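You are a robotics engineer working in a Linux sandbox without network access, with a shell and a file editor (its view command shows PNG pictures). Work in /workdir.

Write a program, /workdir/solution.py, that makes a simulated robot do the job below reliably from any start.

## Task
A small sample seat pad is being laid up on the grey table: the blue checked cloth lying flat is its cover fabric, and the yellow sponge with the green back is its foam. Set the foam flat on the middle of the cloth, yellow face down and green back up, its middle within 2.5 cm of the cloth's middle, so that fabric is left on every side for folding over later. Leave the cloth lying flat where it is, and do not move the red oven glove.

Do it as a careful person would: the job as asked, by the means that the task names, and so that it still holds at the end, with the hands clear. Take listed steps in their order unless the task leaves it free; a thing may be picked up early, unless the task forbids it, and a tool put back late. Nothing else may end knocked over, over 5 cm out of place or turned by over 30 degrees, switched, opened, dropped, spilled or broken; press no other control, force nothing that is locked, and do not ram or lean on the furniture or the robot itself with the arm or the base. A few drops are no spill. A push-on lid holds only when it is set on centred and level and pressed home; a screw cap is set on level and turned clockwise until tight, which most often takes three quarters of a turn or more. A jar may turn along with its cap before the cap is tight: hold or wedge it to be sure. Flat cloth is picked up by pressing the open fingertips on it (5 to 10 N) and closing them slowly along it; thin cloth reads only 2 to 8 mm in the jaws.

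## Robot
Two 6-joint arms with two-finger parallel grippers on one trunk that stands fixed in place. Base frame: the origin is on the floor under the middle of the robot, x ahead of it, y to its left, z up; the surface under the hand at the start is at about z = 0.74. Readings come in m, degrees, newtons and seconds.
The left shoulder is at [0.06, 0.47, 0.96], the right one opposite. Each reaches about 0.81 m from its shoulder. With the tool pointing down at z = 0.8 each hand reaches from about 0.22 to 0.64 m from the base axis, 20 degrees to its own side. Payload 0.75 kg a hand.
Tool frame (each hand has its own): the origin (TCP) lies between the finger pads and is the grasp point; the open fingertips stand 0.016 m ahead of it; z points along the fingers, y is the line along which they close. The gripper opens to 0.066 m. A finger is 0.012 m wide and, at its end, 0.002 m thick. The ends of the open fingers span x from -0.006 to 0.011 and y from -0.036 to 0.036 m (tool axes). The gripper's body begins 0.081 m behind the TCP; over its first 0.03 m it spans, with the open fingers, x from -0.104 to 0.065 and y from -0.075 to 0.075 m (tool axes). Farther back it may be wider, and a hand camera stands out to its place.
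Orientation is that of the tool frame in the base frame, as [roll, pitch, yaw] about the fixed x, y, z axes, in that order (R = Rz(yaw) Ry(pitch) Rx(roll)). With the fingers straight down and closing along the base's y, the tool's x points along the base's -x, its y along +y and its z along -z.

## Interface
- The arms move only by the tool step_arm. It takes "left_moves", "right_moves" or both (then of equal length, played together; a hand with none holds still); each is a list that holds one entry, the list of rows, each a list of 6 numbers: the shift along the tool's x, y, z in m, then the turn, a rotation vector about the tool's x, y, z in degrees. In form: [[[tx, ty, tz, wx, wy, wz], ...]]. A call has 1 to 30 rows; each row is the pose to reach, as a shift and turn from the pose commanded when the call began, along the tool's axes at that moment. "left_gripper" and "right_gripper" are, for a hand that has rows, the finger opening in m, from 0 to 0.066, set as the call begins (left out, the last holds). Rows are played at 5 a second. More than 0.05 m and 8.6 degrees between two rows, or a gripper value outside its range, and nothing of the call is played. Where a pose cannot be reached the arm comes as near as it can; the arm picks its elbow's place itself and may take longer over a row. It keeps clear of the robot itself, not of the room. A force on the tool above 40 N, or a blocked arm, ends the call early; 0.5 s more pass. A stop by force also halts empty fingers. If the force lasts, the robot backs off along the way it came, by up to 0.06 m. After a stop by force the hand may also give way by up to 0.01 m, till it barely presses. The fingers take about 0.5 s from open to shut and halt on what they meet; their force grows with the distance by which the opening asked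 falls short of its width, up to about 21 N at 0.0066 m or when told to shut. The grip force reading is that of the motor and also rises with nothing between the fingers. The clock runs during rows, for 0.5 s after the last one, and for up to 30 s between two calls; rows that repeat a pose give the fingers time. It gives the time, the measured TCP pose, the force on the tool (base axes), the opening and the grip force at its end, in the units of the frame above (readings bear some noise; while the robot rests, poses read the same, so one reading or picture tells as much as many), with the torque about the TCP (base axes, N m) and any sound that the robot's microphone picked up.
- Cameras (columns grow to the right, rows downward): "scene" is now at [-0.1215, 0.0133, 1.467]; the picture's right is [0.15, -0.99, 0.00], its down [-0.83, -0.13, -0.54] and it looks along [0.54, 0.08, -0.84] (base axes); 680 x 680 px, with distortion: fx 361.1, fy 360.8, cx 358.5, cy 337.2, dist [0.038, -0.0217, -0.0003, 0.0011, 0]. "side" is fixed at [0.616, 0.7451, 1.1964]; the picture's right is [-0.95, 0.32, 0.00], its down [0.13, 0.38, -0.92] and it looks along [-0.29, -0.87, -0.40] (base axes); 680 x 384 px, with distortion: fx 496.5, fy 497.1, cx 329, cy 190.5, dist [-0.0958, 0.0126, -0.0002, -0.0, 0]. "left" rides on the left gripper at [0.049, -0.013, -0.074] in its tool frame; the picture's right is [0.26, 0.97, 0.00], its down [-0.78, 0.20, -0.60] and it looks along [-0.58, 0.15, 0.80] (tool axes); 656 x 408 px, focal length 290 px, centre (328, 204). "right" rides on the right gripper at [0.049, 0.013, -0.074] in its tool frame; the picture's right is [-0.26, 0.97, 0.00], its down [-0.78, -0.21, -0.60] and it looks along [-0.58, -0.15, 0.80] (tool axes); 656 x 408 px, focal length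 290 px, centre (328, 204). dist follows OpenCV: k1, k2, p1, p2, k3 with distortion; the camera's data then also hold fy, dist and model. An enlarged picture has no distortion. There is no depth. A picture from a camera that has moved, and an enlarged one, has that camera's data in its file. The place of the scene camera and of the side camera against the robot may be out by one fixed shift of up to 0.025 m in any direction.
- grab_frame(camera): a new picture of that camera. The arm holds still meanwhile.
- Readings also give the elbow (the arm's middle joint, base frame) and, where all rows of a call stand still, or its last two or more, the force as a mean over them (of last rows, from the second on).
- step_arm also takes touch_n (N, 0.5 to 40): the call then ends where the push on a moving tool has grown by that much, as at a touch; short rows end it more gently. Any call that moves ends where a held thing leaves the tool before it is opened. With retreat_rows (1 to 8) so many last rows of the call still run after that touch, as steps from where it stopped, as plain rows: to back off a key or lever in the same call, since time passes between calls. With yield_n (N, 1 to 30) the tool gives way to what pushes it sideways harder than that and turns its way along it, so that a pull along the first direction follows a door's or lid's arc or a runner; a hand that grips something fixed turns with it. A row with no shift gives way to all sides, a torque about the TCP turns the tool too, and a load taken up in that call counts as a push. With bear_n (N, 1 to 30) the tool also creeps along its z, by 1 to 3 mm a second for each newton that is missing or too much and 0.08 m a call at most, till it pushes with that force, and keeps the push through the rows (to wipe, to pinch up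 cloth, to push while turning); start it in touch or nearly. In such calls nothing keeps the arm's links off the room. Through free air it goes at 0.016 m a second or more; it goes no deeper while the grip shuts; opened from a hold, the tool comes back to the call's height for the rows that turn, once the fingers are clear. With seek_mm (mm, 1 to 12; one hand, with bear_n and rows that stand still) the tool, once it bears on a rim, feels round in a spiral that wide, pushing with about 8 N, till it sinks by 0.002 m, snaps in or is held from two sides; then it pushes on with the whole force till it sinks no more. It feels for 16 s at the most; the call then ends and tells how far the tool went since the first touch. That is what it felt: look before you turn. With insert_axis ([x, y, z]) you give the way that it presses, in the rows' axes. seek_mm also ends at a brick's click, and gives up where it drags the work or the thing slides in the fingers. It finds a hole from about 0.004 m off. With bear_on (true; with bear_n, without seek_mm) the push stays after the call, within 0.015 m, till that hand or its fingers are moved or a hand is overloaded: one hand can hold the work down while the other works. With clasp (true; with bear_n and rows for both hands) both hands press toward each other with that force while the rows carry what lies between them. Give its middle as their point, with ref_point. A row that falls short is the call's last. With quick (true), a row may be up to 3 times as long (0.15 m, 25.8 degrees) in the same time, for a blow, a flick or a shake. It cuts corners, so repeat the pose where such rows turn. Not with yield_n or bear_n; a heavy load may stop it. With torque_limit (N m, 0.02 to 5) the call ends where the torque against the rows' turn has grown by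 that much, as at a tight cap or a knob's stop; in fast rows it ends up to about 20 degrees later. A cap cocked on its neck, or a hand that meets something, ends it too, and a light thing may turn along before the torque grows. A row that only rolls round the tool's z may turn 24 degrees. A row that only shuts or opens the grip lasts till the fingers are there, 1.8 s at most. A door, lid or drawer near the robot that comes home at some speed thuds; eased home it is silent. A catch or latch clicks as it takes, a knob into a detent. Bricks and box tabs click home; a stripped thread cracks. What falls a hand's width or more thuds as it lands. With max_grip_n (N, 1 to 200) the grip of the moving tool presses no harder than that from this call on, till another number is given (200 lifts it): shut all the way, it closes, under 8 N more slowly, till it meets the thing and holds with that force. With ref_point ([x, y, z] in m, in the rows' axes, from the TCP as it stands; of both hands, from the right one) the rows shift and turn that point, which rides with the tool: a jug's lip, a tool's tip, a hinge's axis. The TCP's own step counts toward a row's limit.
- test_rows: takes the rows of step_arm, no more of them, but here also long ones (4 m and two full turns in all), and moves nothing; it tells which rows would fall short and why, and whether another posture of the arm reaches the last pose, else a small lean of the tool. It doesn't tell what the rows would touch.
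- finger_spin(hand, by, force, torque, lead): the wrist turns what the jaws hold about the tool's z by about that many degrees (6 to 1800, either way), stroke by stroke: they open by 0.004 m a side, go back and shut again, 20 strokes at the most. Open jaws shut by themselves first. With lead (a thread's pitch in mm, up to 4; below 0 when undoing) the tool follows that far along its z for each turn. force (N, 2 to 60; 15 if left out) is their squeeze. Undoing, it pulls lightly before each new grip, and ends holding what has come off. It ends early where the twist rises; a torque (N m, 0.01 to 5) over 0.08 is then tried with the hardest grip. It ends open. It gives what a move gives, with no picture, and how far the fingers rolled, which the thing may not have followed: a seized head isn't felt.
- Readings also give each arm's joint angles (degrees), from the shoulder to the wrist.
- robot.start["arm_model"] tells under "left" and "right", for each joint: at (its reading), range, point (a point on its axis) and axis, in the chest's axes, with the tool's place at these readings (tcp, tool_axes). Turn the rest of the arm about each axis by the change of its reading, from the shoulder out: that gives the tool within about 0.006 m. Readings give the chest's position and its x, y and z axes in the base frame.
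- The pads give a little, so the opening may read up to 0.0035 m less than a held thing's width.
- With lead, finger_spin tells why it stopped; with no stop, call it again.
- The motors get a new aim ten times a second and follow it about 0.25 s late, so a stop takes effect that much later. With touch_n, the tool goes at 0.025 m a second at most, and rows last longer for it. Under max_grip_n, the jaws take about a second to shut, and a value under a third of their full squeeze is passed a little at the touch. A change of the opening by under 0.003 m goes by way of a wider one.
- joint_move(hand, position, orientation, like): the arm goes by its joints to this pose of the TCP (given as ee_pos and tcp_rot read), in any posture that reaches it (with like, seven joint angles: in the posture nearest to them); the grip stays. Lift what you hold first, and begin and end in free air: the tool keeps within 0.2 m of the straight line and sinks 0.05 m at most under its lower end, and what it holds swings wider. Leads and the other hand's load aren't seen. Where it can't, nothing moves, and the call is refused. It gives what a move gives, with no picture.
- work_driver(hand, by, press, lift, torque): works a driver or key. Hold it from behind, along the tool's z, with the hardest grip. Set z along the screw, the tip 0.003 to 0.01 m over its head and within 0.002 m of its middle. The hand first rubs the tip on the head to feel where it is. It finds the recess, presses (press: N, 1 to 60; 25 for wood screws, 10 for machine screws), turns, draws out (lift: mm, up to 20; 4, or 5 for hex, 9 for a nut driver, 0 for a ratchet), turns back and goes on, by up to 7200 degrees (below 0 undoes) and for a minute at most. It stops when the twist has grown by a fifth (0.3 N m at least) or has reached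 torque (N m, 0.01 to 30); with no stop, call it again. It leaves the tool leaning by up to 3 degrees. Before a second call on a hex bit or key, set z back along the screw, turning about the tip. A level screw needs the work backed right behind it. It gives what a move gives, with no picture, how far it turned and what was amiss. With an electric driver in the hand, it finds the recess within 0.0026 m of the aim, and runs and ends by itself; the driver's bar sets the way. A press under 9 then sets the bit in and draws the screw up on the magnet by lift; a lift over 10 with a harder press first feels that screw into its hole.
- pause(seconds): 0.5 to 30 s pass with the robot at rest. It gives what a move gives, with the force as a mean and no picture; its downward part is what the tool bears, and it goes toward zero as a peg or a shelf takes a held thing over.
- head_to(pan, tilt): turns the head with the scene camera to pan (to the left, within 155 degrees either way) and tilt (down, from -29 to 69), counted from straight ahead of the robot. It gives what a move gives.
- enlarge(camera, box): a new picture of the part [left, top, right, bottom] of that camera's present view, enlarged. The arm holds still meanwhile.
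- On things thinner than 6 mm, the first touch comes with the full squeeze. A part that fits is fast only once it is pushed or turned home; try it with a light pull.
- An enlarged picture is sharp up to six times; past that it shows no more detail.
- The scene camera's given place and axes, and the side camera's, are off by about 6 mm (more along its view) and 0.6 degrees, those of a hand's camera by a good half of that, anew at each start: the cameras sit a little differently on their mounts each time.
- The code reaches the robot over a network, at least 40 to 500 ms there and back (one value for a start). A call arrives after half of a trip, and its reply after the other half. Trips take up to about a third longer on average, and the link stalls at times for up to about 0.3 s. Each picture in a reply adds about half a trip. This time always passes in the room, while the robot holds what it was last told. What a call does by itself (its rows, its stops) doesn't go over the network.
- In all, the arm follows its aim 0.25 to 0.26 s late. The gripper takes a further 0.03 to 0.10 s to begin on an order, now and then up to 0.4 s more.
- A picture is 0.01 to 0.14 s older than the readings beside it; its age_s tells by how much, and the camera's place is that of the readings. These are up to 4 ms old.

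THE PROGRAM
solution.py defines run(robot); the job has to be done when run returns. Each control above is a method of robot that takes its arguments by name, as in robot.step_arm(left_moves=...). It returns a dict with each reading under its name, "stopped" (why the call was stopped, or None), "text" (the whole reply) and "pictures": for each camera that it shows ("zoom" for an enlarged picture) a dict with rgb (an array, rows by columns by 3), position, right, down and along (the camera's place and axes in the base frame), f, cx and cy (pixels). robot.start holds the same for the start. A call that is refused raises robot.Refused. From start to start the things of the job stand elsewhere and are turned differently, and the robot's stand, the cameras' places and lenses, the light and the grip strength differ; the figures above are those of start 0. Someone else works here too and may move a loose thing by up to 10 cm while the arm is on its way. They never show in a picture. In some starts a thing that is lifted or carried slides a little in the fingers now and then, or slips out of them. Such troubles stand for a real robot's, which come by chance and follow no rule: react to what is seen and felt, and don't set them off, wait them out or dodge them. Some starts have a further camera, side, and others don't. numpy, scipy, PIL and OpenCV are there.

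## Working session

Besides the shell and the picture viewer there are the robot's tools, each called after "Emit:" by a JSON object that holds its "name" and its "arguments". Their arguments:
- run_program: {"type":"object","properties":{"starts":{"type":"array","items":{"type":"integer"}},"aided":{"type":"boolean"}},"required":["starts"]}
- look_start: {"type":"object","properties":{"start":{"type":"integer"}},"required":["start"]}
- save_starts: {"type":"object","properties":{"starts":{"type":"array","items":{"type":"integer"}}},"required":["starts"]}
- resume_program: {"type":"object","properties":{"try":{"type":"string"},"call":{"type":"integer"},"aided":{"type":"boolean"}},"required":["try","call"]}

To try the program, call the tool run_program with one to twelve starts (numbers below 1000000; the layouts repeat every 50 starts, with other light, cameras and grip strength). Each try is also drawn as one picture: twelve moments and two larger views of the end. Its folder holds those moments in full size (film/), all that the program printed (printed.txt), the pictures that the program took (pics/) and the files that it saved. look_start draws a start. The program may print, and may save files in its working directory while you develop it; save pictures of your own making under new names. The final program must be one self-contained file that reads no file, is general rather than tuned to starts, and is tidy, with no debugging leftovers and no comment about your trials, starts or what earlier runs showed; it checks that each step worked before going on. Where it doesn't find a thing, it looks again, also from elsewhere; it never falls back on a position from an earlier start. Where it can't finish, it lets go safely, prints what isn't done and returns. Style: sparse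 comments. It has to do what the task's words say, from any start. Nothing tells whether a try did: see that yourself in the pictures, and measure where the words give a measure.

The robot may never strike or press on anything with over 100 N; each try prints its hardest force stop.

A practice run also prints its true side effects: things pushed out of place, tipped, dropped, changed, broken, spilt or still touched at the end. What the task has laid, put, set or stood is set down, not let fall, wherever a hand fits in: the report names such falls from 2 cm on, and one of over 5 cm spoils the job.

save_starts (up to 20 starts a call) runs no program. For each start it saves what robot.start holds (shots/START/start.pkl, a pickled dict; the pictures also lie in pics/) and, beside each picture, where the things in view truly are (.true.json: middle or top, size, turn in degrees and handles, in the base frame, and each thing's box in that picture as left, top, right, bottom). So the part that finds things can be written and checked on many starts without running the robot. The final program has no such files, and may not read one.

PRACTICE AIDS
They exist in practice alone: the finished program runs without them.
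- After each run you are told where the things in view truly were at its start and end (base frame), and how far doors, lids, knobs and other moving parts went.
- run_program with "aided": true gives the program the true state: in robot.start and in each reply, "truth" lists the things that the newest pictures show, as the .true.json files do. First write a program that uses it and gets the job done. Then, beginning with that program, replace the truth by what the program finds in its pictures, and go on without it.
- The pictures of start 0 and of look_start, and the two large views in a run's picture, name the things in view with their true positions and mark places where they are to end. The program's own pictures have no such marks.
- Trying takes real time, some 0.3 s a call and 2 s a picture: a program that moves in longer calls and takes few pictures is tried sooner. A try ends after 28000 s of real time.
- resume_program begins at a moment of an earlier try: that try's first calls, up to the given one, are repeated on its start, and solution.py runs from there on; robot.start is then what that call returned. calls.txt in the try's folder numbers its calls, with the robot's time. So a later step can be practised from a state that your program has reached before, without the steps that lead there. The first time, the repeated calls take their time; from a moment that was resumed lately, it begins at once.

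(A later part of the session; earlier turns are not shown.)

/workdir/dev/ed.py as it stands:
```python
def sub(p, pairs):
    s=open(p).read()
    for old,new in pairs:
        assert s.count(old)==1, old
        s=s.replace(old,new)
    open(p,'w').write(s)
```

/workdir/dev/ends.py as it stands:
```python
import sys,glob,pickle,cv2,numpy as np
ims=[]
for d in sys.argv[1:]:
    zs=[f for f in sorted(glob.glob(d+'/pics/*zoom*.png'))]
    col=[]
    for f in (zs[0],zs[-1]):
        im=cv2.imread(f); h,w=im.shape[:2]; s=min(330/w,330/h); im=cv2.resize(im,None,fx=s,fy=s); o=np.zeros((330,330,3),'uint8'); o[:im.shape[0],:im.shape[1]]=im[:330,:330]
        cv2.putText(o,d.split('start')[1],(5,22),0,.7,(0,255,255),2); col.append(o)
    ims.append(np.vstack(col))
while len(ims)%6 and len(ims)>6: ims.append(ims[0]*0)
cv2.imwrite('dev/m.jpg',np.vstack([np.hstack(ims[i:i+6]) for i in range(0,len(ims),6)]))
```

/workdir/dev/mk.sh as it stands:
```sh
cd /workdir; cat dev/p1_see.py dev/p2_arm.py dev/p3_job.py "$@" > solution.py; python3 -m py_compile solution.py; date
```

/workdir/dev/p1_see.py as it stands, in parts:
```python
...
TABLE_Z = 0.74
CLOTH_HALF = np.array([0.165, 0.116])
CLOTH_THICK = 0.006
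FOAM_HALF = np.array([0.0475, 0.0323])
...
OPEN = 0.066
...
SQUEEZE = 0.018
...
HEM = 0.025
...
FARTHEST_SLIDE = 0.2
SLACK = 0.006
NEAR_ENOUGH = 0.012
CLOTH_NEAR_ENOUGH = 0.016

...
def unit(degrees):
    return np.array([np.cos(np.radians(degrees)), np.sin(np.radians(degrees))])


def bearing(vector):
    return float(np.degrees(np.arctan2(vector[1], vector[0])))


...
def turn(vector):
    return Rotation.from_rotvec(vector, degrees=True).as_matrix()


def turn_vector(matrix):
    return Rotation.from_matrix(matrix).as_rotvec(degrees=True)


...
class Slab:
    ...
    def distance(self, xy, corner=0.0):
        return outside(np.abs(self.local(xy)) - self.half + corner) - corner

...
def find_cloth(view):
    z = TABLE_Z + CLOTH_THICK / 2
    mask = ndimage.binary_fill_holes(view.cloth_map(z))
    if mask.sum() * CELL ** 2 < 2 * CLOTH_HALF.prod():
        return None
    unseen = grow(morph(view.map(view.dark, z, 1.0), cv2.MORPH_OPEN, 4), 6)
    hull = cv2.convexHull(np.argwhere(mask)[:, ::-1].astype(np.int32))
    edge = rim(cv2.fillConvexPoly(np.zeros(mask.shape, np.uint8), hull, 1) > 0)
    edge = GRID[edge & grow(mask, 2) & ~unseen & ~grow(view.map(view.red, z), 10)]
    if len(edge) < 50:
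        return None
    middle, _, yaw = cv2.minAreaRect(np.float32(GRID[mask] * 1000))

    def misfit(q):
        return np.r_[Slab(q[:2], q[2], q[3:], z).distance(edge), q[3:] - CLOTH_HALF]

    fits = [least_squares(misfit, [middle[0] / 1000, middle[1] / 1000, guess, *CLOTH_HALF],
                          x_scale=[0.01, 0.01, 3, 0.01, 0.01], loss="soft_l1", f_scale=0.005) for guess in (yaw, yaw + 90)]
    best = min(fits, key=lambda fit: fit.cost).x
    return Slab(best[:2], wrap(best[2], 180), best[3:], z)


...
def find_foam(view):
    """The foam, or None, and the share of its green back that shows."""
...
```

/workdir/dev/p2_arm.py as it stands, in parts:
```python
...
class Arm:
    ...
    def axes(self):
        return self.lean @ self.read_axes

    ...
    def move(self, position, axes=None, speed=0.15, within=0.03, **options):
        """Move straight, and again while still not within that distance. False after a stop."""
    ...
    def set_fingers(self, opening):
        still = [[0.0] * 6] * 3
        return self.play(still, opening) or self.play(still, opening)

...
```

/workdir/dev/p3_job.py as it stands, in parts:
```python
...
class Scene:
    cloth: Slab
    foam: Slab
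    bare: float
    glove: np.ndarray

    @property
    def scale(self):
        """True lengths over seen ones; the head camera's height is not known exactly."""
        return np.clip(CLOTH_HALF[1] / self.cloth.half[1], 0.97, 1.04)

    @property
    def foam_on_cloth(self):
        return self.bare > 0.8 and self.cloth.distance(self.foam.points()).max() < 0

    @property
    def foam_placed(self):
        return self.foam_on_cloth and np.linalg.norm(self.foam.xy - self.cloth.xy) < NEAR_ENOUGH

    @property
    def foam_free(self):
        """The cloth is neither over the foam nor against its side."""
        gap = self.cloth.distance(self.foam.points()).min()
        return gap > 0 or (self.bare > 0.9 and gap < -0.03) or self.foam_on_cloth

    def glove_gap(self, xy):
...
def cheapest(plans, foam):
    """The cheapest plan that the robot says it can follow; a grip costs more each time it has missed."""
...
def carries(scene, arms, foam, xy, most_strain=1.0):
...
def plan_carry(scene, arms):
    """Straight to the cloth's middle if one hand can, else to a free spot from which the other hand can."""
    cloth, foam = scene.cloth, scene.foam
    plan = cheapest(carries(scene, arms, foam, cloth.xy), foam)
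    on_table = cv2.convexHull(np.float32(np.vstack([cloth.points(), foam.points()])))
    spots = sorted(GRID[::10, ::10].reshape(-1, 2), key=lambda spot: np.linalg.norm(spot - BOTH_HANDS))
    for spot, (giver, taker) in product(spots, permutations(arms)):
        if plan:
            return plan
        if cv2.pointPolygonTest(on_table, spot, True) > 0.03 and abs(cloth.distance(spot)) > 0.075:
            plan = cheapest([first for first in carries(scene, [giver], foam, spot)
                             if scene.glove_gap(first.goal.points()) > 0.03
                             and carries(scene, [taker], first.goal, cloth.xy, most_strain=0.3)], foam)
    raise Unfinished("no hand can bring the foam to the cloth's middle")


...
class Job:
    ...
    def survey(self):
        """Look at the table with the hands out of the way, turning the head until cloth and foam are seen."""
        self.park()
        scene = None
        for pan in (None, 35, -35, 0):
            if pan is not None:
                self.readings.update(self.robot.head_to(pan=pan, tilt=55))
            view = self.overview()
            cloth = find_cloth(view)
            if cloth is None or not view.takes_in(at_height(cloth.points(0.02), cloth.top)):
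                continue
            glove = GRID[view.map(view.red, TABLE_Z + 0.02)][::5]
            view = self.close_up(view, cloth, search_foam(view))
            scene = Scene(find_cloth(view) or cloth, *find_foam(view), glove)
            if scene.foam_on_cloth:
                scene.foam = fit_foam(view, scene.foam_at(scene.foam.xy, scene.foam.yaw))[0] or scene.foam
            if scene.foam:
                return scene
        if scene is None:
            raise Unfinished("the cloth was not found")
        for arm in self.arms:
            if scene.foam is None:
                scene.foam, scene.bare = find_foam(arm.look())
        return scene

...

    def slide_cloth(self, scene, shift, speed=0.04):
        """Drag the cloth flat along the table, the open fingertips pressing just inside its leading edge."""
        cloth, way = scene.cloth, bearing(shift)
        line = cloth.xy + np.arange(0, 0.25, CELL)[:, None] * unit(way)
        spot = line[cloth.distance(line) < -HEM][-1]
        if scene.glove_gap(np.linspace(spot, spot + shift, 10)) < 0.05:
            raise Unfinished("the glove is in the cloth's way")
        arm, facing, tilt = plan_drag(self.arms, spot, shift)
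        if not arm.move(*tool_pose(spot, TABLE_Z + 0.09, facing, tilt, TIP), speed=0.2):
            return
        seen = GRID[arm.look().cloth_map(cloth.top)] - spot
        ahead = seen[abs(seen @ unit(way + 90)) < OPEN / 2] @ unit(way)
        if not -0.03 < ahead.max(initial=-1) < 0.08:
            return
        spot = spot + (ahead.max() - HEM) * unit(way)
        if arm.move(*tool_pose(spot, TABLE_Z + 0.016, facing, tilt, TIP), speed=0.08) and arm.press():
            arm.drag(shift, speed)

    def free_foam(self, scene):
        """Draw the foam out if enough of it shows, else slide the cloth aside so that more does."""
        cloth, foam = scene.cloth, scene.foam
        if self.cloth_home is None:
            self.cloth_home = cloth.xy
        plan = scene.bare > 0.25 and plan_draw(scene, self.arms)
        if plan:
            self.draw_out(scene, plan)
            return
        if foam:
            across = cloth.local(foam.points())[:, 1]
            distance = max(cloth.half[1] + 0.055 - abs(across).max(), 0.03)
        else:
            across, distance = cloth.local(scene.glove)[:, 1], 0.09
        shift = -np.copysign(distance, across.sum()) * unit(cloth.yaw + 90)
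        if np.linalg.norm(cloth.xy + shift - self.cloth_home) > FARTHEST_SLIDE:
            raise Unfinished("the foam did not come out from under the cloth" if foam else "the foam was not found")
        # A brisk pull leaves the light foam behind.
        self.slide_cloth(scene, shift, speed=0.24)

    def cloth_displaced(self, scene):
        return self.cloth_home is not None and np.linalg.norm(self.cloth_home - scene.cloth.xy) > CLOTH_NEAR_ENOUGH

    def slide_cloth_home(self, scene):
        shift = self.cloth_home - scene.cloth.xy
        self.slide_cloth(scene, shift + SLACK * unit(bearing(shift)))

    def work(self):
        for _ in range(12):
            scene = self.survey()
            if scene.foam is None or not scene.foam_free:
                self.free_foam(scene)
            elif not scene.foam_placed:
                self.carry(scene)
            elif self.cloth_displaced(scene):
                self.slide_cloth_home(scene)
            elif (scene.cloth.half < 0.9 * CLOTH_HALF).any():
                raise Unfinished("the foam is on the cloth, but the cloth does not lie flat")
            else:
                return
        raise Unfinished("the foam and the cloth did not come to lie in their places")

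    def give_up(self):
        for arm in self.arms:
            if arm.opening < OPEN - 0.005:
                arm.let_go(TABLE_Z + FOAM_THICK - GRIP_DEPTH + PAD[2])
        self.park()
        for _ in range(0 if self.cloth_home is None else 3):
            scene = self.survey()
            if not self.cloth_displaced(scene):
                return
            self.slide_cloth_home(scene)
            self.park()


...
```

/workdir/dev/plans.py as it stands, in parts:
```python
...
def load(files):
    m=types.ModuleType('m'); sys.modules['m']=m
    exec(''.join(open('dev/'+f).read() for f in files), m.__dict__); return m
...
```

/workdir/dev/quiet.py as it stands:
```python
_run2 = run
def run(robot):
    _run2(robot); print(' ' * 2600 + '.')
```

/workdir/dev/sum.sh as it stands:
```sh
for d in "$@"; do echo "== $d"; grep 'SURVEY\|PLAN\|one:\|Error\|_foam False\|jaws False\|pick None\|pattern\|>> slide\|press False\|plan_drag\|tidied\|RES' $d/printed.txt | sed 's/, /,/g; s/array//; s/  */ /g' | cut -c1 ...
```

View /workdir/dev/m.jpg

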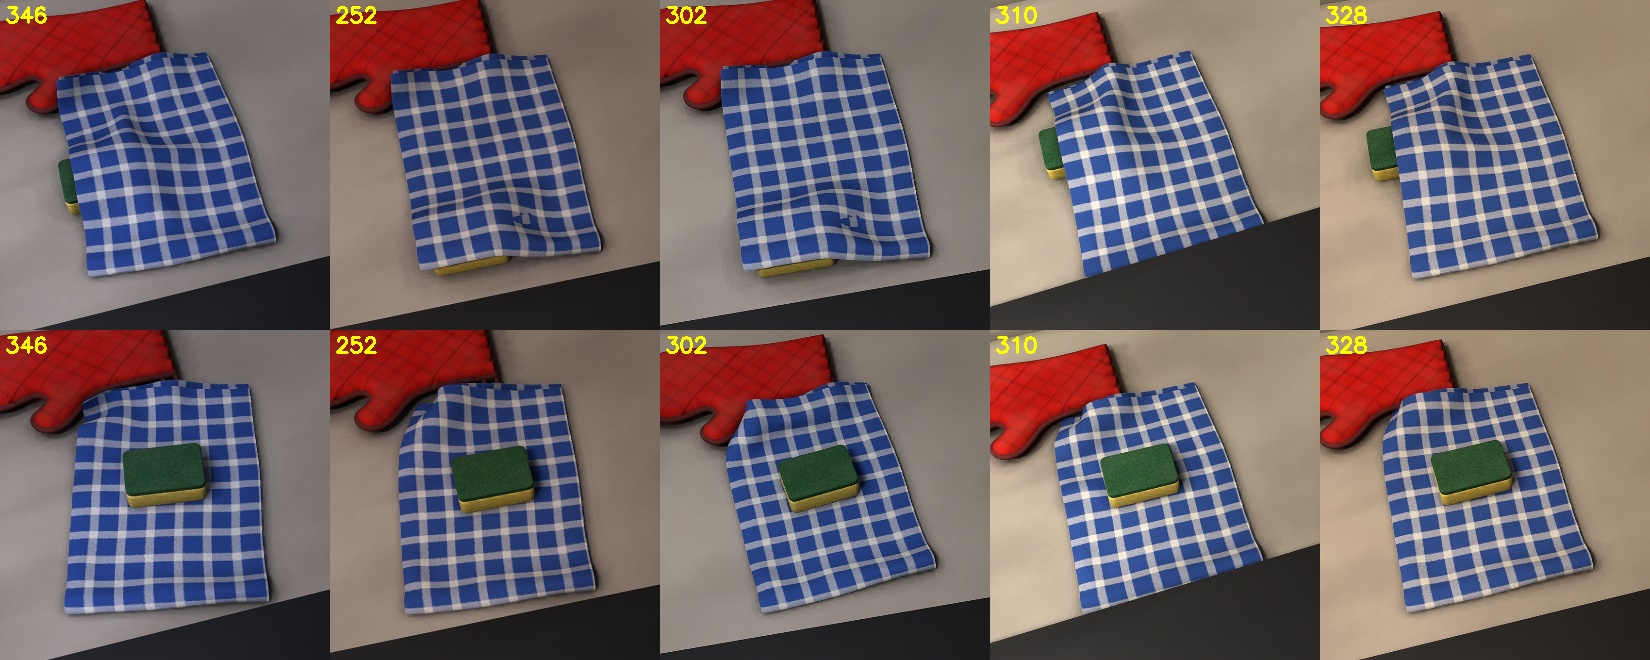

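```bash
cd /workdir && python3 - <<'E'
import sys; sys.path.insert(0,'dev')
from ed import sub
sub('dev/p1_see.py', [('CLOTH_THICK = 0.006','CLOTH_THICK = 0.004'),
('SLACK = 0.006\n','STOP_SHORT = 0.007\n'),
('\nNEAR_ENOUGH = 0.012','\nNEAR_ENOUGH = 0.014'),
('CLOTH_NEAR_ENOUGH = 0.016','CLOTH_NEAR_ENOUGH = 0.019'),
('z = TABLE_Z + CLOTH_THICK / 2','z = TABLE_Z + CLOTH_THICK')])
sub('dev/p3_job.py', [
('''    glove: np.ndarray

''','''    glove: np.ndarray
    home: np.ndarray

'''),
('''        return self.foam_on_cloth and np.linalg.norm(self.foam.xy - self.cloth.xy) < NEAR_ENOUGH
''','''        return self.foam_on_cloth and np.linalg.norm(self.middles - self.foam.xy, axis=1).max() < NEAR_ENOUGH
'''),
('''    @property
    def foam_on_cloth(self):
''','''    @property
    def cloth_displaced(self):
        return np.linalg.norm(self.home - self.cloth.xy) > CLOTH_NEAR_ENOUGH

    @property
    def middles(self):
        """The cloth's middle and, once the cloth is back in its place, also where that middle first lay."""
        return np.array([self.cloth.xy] if self.cloth_displaced else [self.cloth.xy, self.home])

    @property
    def foam_on_cloth(self):
'''),
('''    cloth, foam = scene.cloth, scene.foam
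    plan = cheapest(carries(scene, arms, foam, cloth.xy), foam)
''','''    cloth, foam, middle = scene.cloth, scene.foam, scene.middles.mean(0)
    plan = cheapest(carries(scene, arms, foam, middle), foam)
'''),
('first.goal, cloth.xy, most_strain','first.goal, middle, most_strain'),
('''            scene = Scene(find_cloth(view) or cloth, *find_foam(view), glove)
''','''            cloth = find_cloth(view) or cloth
            scene = Scene(cloth, *find_foam(view), glove, cloth.xy if self.cloth_home is None else self.cloth_home)
'''),
('''        if self.cloth_home is None:
            self.cloth_home = cloth.xy
        plan = scene.bare''','''        self.cloth_home = scene.home
        plan = scene.bare'''),
('cloth.xy + shift - self.cloth_home)','cloth.xy + shift - scene.home)'),
('''    def slide_cloth(self, scene, shift, speed=0.04):''','''    def slide_cloth(self, scene, shift, speed, hem=HEM):'''),
('cloth.distance(line) < -HEM]','cloth.distance(line) < -hem]'),
('''        if not -0.03 < ahead.max(initial=-1) < 0.08:
            return
        spot = spot + (ahead.max() - HEM) * unit(way)
''','''        if abs(ahead.max(initial=-1) - hem) > 0.055:
            return
        spot = spot + (ahead.max() - hem) * unit(way)
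'''),
('''    def cloth_displaced(self, scene):
        return self.cloth_home is not None and np.linalg.norm(self.cloth_home - scene.cloth.xy) > CLOTH_NEAR_ENOUGH

    def slide_cloth_home(self, scene):
        shift = self.cloth_home - scene.cloth.xy
        self.slide_cloth(scene, shift + SLACK * unit(bearing(shift)))
''','''    def slide_cloth_home(self, scene, hem=HEM):
        """Stop a little short, so that the cloth does not pucker against what lies beside it."""
        shift = scene.home - scene.cloth.xy
        self.slide_cloth(scene, shift - STOP_SHORT * unit(bearing(shift)), 0.04, hem)
'''),
('elif self.cloth_displaced(scene):','elif scene.cloth_displaced:'),
('''        for _ in range(0 if self.cloth_home is None else 3):
            scene = self.survey()
            if not self.cloth_displaced(scene):
                return
            self.slide_cloth_home(scene)
''','''        if self.cloth_home is None:
            return
        for hem in (HEM, 2 * HEM, 2 * HEM):
            scene = self.survey()
            if not scene.cloth_displaced:
                return
            self.slide_cloth_home(scene, hem)
''')])
E
sh dev/mk.sh dev/spy.py dev/spy2.py dev/quiet.py
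```

```text
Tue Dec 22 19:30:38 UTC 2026
```

Emit:
{"name": "run_program", "arguments": {"starts": [252,202,302,352,282,310,328,346,375,396]}}

```text
start 252: the program ran to its end; ended at 105 s after 79 calls; force stops 0; side effects: none; picture: runs/028_start252/film.png
truly, at the start (base frame, m): sponge middle [0.298, 0.003, 0.756]; staff table top [0.48, -0.125, 0.74], turned 90.0 degrees; tea towel middle [0.418, -0.051, 0.751], its own corners [[0.585, -0.16, 0.741], [0.583, -0.156, 0.743], [0.577, -0.158, 0.744], [0.572, -0.157, 0.746]], 25% lying open; oven glove middle [0.618, 0.064, 0.754], turned 90.0 degrees
truly, at the end (base frame, m): sponge middle [0.428, -0.053, 0.76]; staff table top [0.48, -0.125, 0.74], turned 90.0 degrees; tea towel middle [0.423, -0.053, 0.745], its own corners [[0.601, -0.142, 0.743], [0.598, -0.138, 0.745], [0.593, -0.141, 0.748], [0.589, -0.14, 0.749]], 25% lying open
                                                                                                                                                                                                                                                                                                                                                                                                                                                                                                                                                                                                                                                                                                                                                                                                                                                                                                                                                                                                                                                                                                                                                                                                                                                                                                                                                                                                                                                                                                 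                                                                                                                                                                                                                                                                                                                                                                                                                                                                                                                                                                                                                                                                                                                                                                                                                                                                                                                                                                                                                                                                                                 .

start 202: the program ran to its end; ended at 93 s after 80 calls; force stops 0; side effects: none; picture: runs/028_start202/film.png
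truly, at the start (base frame, m): sponge middle [0.298, 0.003, 0.756]; staff table top [0.48, -0.125, 0.74], turned 90.0 degrees; tea towel middle [0.418, -0.051, 0.751], its own corners [[0.585, -0.16, 0.741], [0.583, -0.156, 0.743], [0.577, -0.158, 0.744], [0.572, -0.157, 0.746]], 25% lying open; oven glove middle [0.618, 0.064, 0.754], turned 90.0 degrees
truly, at the end (base frame, m): sponge middle [0.411, -0.062, 0.76]; staff table top [0.48, -0.125, 0.74], turned 90.0 degrees; tea towel middle [0.403, -0.062, 0.743], its own corners [[0.564, -0.181, 0.741], [0.562, -0.177, 0.743], [0.556, -0.178, 0.744], [0.551, -0.178, 0.746]], 26% lying open
                                                                                                                                                                                                                                                                                                                                                                                                                                                                                                                                                                                                                                                                                                                                                                                                                                                                                                                                                                                                                                                                                                                                                                                                                                                                                                                                                                                                                                                                                                                                                                                                                                                                                                                                                                                                       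                                                                                                                                                                                                                                                                                                                                                                                                                                                                                                                                                                                                                                                                                                                                                                                           .

start 302: the program ran to its end; ended at 108 s after 74 calls; force stops 0; side effects: none; picture: runs/028_start302/film.png
truly, at the start (base frame, m): sponge middle [0.298, 0.003, 0.756]; staff table top [0.48, -0.125, 0.74], turned 90.0 degrees; tea towel middle [0.418, -0.051, 0.751], its own corners [[0.585, -0.161, 0.741], [0.583, -0.156, 0.743], [0.577, -0.158, 0.744], [0.572, -0.158, 0.746]], 25% lying open; oven glove middle [0.618, 0.064, 0.754], turned 90.0 degrees
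truly, at the end (base frame, m): sponge middle [0.437, -0.045, 0.76]; staff table top [0.48, -0.125, 0.74], turned 90.0 degrees; tea towel middle [0.422, -0.052, 0.745], its own corners [[0.597, -0.147, 0.741], [0.595, -0.143, 0.745], [0.589, -0.146, 0.747], [0.585, -0.144, 0.748]], 25% lying open
                                                                                                                                                                                                                                                                                                                                                                                                                                                                                                                                                                                                                                                                                                                                                                                                                                                                                                                                                                                                                                                                                                                                                                                                                                                                                                                                                                                                                                                                                                                                                                                                                                                                                                                                                                                                                                                                                                                                                                                                                                                                                                                                                                                   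                                                                                                                                                                                                                                                                                                                                                                                                               .

start 352: the program ran to its end; ended at 85 s after 73 calls; force stops 0; side effects: none; picture: runs/028_start352/film.png
truly, at the start (base frame, m): sponge middle [0.298, 0.003, 0.756]; staff table top [0.48, -0.125, 0.74], turned 90.0 degrees; tea towel middle [0.418, -0.051, 0.751], its own corners [[0.585, -0.161, 0.741], [0.583, -0.156, 0.743], [0.577, -0.158, 0.744], [0.572, -0.158, 0.746]], 25% lying open; oven glove middle [0.618, 0.064, 0.754], turned 90.0 degrees
truly, at the end (base frame, m): sponge middle [0.423, -0.051, 0.76]; staff table top [0.48, -0.125, 0.74], turned 90.0 degrees; tea towel middle [0.417, -0.051, 0.744], its own corners [[0.592, -0.146, 0.741], [0.59, -0.141, 0.744], [0.585, -0.144, 0.746], [0.581, -0.142, 0.747]], 25% lying open
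                                                                                                                                                                                                                                                                                                                                                                                                                                                                                                                                                                                                                                                                                                                                                                                                                                                                                                                                                                                                                                                                                                                                                                                                                                                                                                                                                                                                                                                                                                                                                                                                                                                                                                                                                                                                                                                                                                                                                                                                                                                                                                                                                                                                                                                                                                                                                                                                                                                                                                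                                                                                                  .

start 282: the program ran to its end; ended at 151 s after 119 calls; force stops 0; side effects: none; picture: runs/028_start282/film.png
truly, at the start (base frame, m): staff table top [0.48, -0.125, 0.74], turned 90.0 degrees; tea towel middle [0.415, -0.052, 0.755], its own corners [[0.58, -0.161, 0.742], [0.578, -0.156, 0.744], [0.572, -0.158, 0.747], [0.567, -0.158, 0.748]], 24% lying open; oven glove middle [0.618, 0.042, 0.754], turned 90.0 degrees
truly, at the end (base frame, m): staff table top [0.48, -0.125, 0.74], turned 90.0 degrees; tea towel middle [0.41, -0.056, 0.753], its own corners [[0.521, -0.203, 0.741], [0.521, -0.199, 0.743], [0.514, -0.199, 0.744], [0.51, -0.198, 0.746]], 22% lying open
                                                                                                                                                                                                                                                                                                                                                                                                                                                                                                                                                                                                                                                                                                                                                                                                                                                                                                                                                                                                                                                                                                                                                                                                                                                                                                                                                                                                                                                                                                                                                                                                                                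                                                                                                                                                                                                                                                                                                                                                                                                                                                                                                                                                                                                                                                                                                                                                                                                                                                                                                                                                                  .

start 310: the program ran to its end; ended at 88 s after 71 calls; force stops 0; side effects: none; picture: runs/028_start310/film.png
truly, at the start (base frame, m): sponge middle [0.404, -0.01, 0.756]; staff table top [0.43, -0.175, 0.74], turned 90.0 degrees; tea towel middle [0.371, -0.099, 0.749], its own corners [[0.538, -0.208, 0.741], [0.536, -0.204, 0.743], [0.53, -0.205, 0.744], [0.525, -0.205, 0.746]], 25% lying open; oven glove middle [0.568, 0.059, 0.754], turned 90.0 degrees
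truly, at the end (base frame, m): sponge middle [0.383, -0.095, 0.76]; staff table top [0.43, -0.175, 0.74], turned 90.0 degrees; tea towel middle [0.376, -0.102, 0.744], its own corners [[0.542, -0.213, 0.741], [0.541, -0.209, 0.743], [0.534, -0.211, 0.744], [0.529, -0.211, 0.746]], 25% lying open
                                                                                                                                                                                                                                                                                                                                                                                                                                                                                                                                                                                                                                                                                                                                                                                                                                                                                                                                                                                                                                                                                                                                                                                                                                                                                                                                                                                                                                                                                                                                                                                                                                                                                                                                                                                                                                                                                                                                                                                                                                                                                                                                                                                   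                                                                                                                                                                                                                                                                                                                                                                                                               .

start 328: the program ran to its end; ended at 90 s after 75 calls; force stops 0; side effects: none; picture: runs/028_start328/film.png
truly, at the start (base frame, m): sponge middle [0.446, 0.0, 0.756]; staff table top [0.48, -0.175, 0.74], turned 90.0 degrees; tea towel middle [0.421, -0.099, 0.749], its own corners [[0.588, -0.209, 0.741], [0.586, -0.204, 0.743], [0.58, -0.206, 0.744], [0.575, -0.206, 0.746]], 25% lying open; oven glove middle [0.618, 0.057, 0.754], turned 90.0 degrees
truly, at the end (base frame, m): sponge middle [0.421, -0.089, 0.76]; staff table top [0.48, -0.175, 0.74], turned 90.0 degrees; tea towel middle [0.422, -0.104, 0.743], its own corners [[0.589, -0.215, 0.741], [0.587, -0.212, 0.743], [0.58, -0.213, 0.744], [0.575, -0.213, 0.746]], 25% lying open
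                                                                                                                                                                                                                                                                                                                                                                                                                                                                                                                                                                                                                                                                                                                                                                                                                                                                                                                                                                                                                                                                                                                                                                                                                                                                                                                                                                                                                                                                                                                                                                                                                                                                                                                                                                                                                                                                                                                                                                                                                                                                                                                                                                                                                                                                                                                                                                                                                                                                                                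                                                                                                  .

start 346: the program ran to its end; ended at 95 s after 79 calls; force stops 0; side effects: none; picture: runs/028_start346/film.png
truly, at the start (base frame, m): sponge middle [0.395, -0.017, 0.756]; staff table top [0.48, -0.175, 0.74], turned 90.0 degrees; tea towel middle [0.419, -0.099, 0.751], its own corners [[0.585, -0.206, 0.741], [0.583, -0.201, 0.743], [0.577, -0.203, 0.744], [0.572, -0.203, 0.746]], 24% lying open; oven glove middle [0.618, 0.007, 0.754], turned 90.0 degrees
truly, at the end (base frame, m): sponge middle [0.422, -0.099, 0.76]; staff table top [0.48, -0.175, 0.74], turned 90.0 degrees; tea towel middle [0.411, -0.104, 0.743], its own corners [[0.562, -0.235, 0.741], [0.561, -0.231, 0.743], [0.554, -0.232, 0.744], [0.549, -0.232, 0.746]], 25% lying open
                                                                                                                                                                                                                                                                                                                                                                                                                                                                                                                                                                                                                                                                                                                                                                                                                                                                                                                                                                                                                                                                                                                                                                                                                                                                                                                                                                                                                                                                                                                                                    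                                                                                                                                                                                                                                                                                                                                                                                                                                                                                                                                                                                                                                                                                                                                                                                                                                                                                                                                                                                                                                              .

start 375: the program ran to its end; ended at 103 s after 88 calls; force stops 0; side effects: none; picture: runs/028_start375/film.png
truly, at the start (base frame, m): staff table top [0.428, 0.18, 0.74], turned 135.0 degrees; oven glove middle [0.356, 0.448, 0.754], turned 135.0 degrees; tea towel middle [0.332, 0.192, 0.752], its own corners [[0.526, 0.23, 0.741], [0.521, 0.232, 0.743], [0.517, 0.226, 0.744], [0.514, 0.223, 0.746]], 25% lying open
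truly, at the end (base frame, m): sponge middle [0.329, 0.19, 0.76]; staff table top [0.428, 0.18, 0.74], turned 135.0 degrees; oven glove middle [0.356, 0.448, 0.754], turned 135.0 degrees; tea towel middle [0.336, 0.188, 0.743], its own corners [[0.531, 0.233, 0.741], [0.528, 0.234, 0.743], [0.524, 0.228, 0.744], [0.521, 0.225, 0.746]], 26% lying open
                                                                                                                                                                                                                                                                                                                                                                                                                                                                                                                                                                                                                                                                                                                                                                                                                                                                                                                                                                                                                                                                                                                                                                                                                                                                                                                                                                                                                                                                                                                                                                                                                                                                                                                                                                                                                                                                                                                                                                                                                                                                                                                           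                                                                                                                                                                                                                                                                                                                                                                                                                                                                       .

start 396: the program ran to its end; ended at 98 s after 75 calls; force stops 0; side effects: none; picture: runs/028_start396/film.png
truly, at the start (base frame, m): sponge middle [0.395, -0.017, 0.756]; staff table top [0.48, -0.175, 0.74], turned 90.0 degrees; tea towel middle [0.419, -0.099, 0.751], its own corners [[0.585, -0.206, 0.741], [0.583, -0.201, 0.743], [0.577, -0.203, 0.744], [0.572, -0.203, 0.746]], 24% lying open; oven glove middle [0.618, 0.007, 0.754], turned 90.0 degrees
truly, at the end (base frame, m): sponge middle [0.428, -0.099, 0.76]; staff table top [0.48, -0.175, 0.74], turned 90.0 degrees; tea towel middle [0.414, -0.107, 0.744], its own corners [[0.575, -0.226, 0.741], [0.573, -0.222, 0.743], [0.567, -0.224, 0.744], [0.561, -0.223, 0.746]], 25% lying open
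                                                                                                                                                                                                                                                                                                                                                                                                                                                                                                                                                                                                                                                                                                                                                                                                                                                                                                                                                                                                                                                                                                                                                                                                                                                                                                                                                                                                                                                                                                                                                                                                                                                                                                                                                                                                                                                                                                                                                                                                                                                                                                                                                                                                                                                                                                                                                                                                                                                                                                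                                                                                                  .
```

```bash
cd /workdir && sh dev/sum.sh runs/028_* | grep -B1 'one:\|==\|False$\|None$\|tidied' | grep -v '^--' | cut -c1-110; python3 dev/ends.py runs/028_start{252,202,302,352,282,310,328,346,375,396}
```

```text
== runs/028_start202
>> slide_cloth (Job Scene [0.0131 0.0084] 0.0400 0.0250)
Not done: the glove is in the cloth's way.
>> slide_cloth (Job Scene [0.013 0.0084] 0.0400 0.0250)
Not tidied up: the glove is in the cloth's way.
== runs/028_start252
SURVEY cloth [ 0.4222 -0.0444] 6.9 [164. 113.] rel [-0.8 -6.2] bare 1.0 true False 
Done: the foam lies on the middle of the cloth.
== runs/028_start282
SURVEY cloth [ 0.4148 -0.2023] 8.6 [156. 116.] rel None bare 0.0 true False 
Not done: the foam was not found.
 = plan_drag (right 252.1044 20)
== runs/028_start302
SURVEY cloth [ 0.4315 -0.0656] 4.9 [167. 115.] rel [9.3 2.5] bare 1.0 true False 
Done: the foam lies on the middle of the cloth.
== runs/028_start310
SURVEY cloth [ 0.3925 -0.0854] -0.5 [165. 113.] rel [2.4 5.4] bare 1.0 true False 
Done: the foam lies on the middle of the cloth.
== runs/028_start328
SURVEY cloth [ 0.4125 -0.0959] -0.9 [162. 113.] rel [-5.8 9.6] bare 1.0 true False 
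Done: the foam lies on the middle of the cloth.
== runs/028_start346
SURVEY cloth [ 0.4069 -0.0856] -7.4 [163. 114.] rel [3.7 2. ] bare 1.0 true False 
Done: the foam lies on the middle of the cloth.
== runs/028_start352
SURVEY cloth [ 0.4097 -0.0446] 5.9 [163. 114.] rel [ 2.8 -2.4] bare 1.0 true False 
Done: the foam lies on the middle of the cloth.
== runs/028_start375
SURVEY cloth [0.3301 0.1958] 47.0 [161. 114.] rel [-6. -2.6] bare 1.0 true False 
Done: the foam lies on the middle of the cloth.
== runs/028_start396
SURVEY cloth [ 0.3892 -0.0991] -2.9 [161. 111.] rel [6.6 2. ] bare 1.0 true False 
Done: the foam lies on the middle of the cloth.
```

View /workdir/dev/m.jpg

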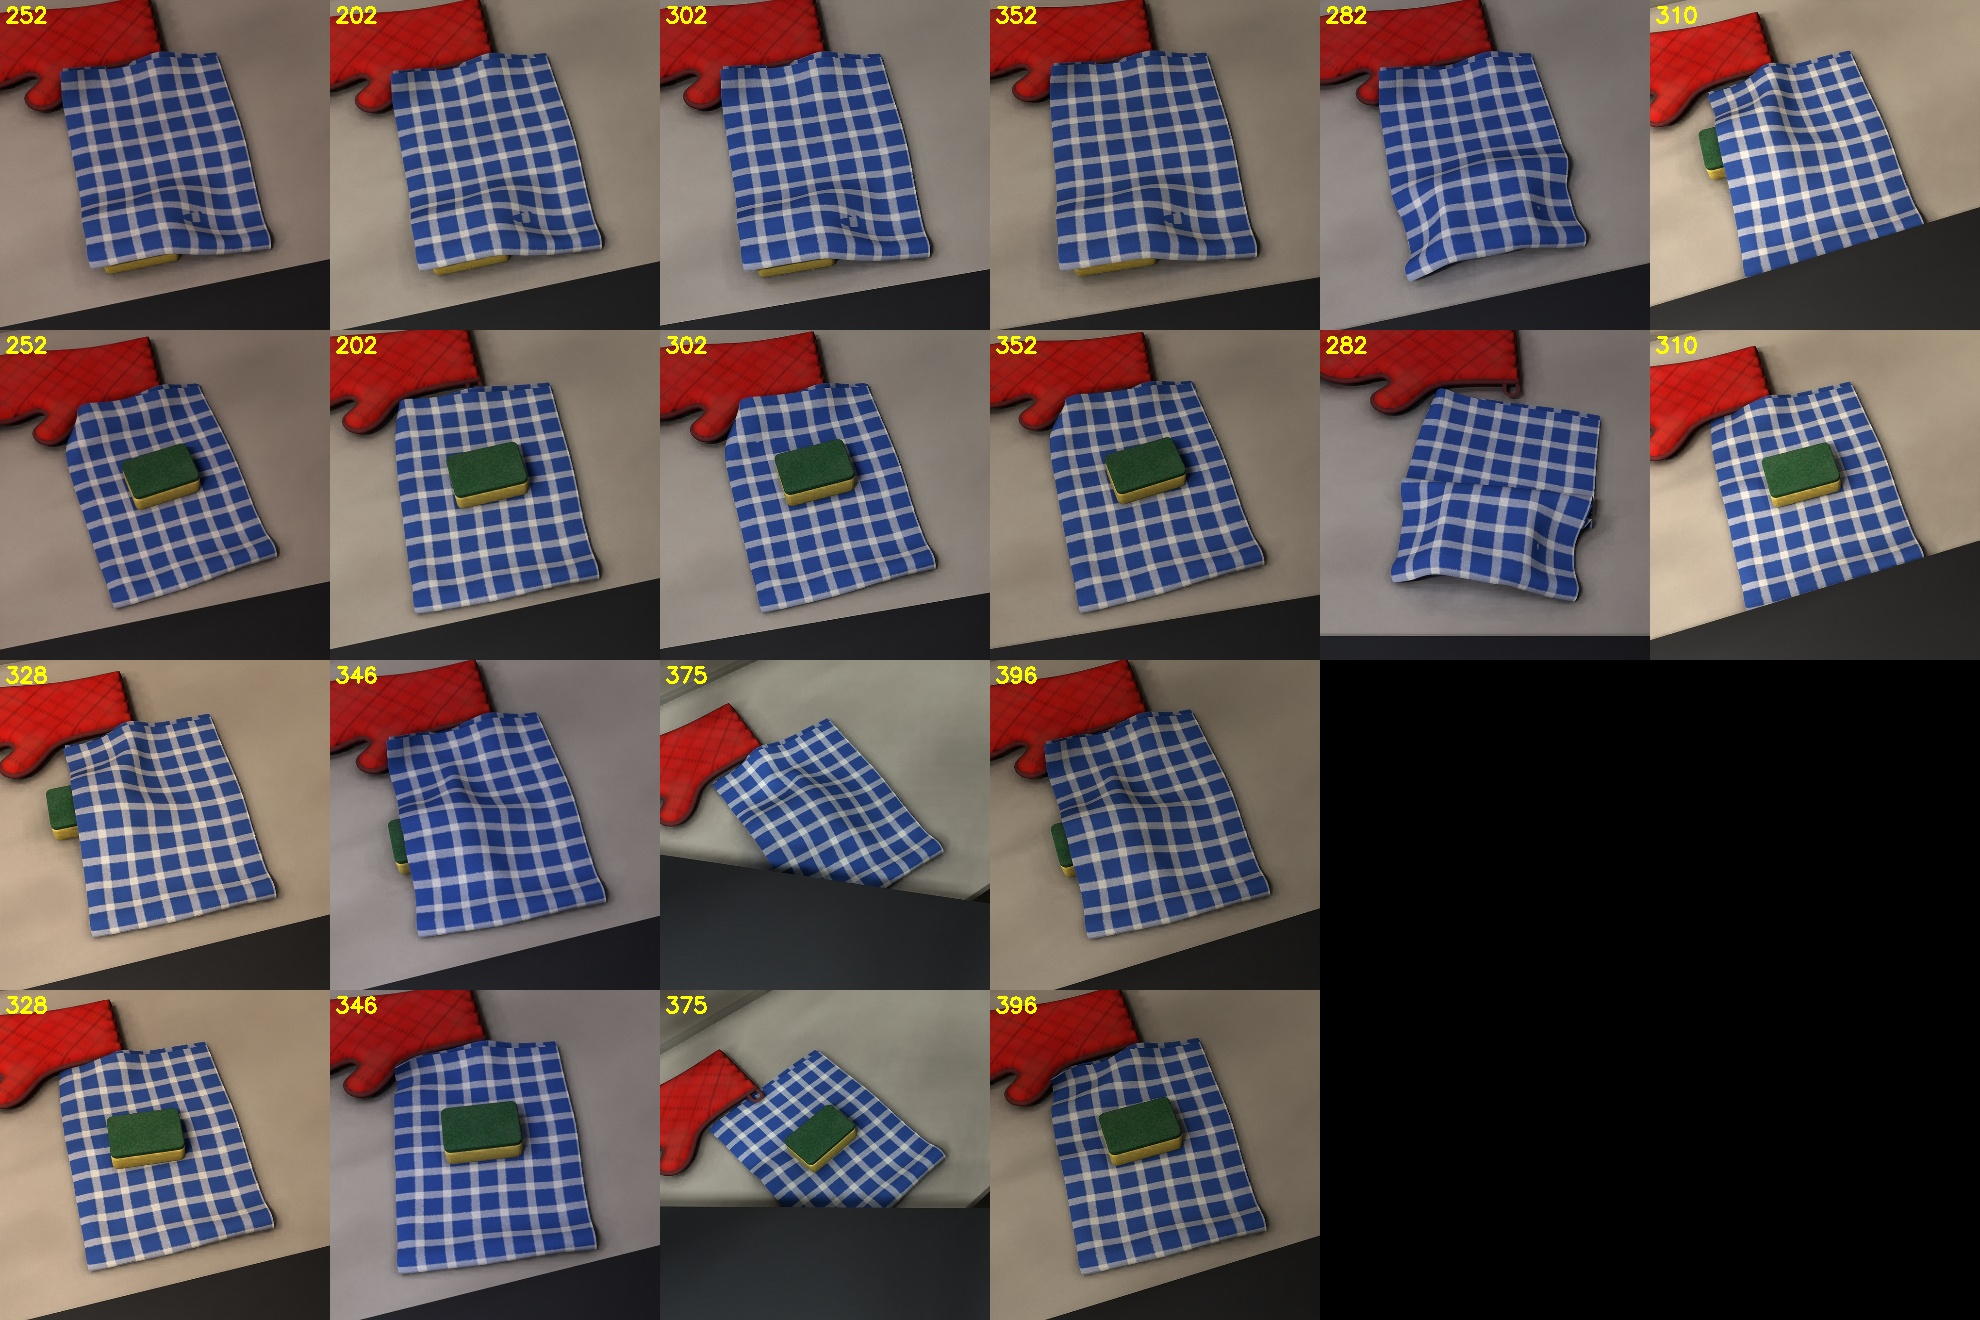

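```bash
cd /workdir && cat > dev/x_fault.py <<'E'

_state = {'n': 0, 'b': 0}
_run3 = run
def run(robot):
    t = {x['name']: x for x in robot.start['truth']}
    key = tuple(np.round(t['sponge']['centre'][:2], 2))
    kind = KINDS[min(KINDS, key=lambda k: np.linalg.norm(np.subtract(k, t['sponge']['centre'][:2] + t['tea towel']['centre'][:2])))]
    print('RES kind', kind)
    sv, br = Job.survey, Arm.bring
    def survey(s):
        c = sv(s); _state['n'] += 1
        if _state['n'] == 1 and kind[0] == 'off': c.foam.xy = c.foam.xy + kind[1]; c.foam.yaw += kind[2]
        if _state['n'] == 1 and kind[0] == 'cloth': c.cloth.xy = c.cloth.xy + kind[1]; c.home = c.cloth.xy
        _state['c'] = c
        return c
    def bring(s, p, a, v):
        _state['b'] += 1
        if kind[0] == 'drop' and _state['b'] == 2:
            c = _state['c']; d = p - s.position
            k = next(k for k in np.linspace(0, 1, 200) if c.cloth.distance(c.foam.xy + k * (c.cloth.xy - c.foam.xy)) < kind[1])
            s.move(s.position + k * d, turn(k * turn_vector(a @ s.axes.T)) @ s.axes); s.set_fingers(OPEN); s.set_fingers(SQUEEZE)
        return br(s, p, a, v)
    Job.survey, Arm.bring = survey, bring
    _run3(robot)
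E
python3 - <<'E' >> dev/x_fault.py
import json,glob
K={0:('off',(0.03,-0.03),0),1:('off',(-0.06,0.07),0),3:('off',(0.0,0.03),25),11:('cloth',(0.03,0.09),0),4:('drop',0.09),5:('drop',0.035),20:('drop',0.0),23:('drop',-0.03),9:('drop',0.025)}
o={}
for n,k in K.items():
    t={x['name']:x for f in glob.glob(f'shots/{n}/pics/*.true.json') for x in json.load(open(f))['things']}
    o[tuple(t['sponge']['centre'][:2]+t['tea towel']['centre'][:2])]=k
print('KINDS =',o)
E
sh dev/mk.sh dev/spy.py dev/spy2.py dev/x_fault.py dev/quiet.py
```

```text
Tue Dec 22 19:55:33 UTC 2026
```

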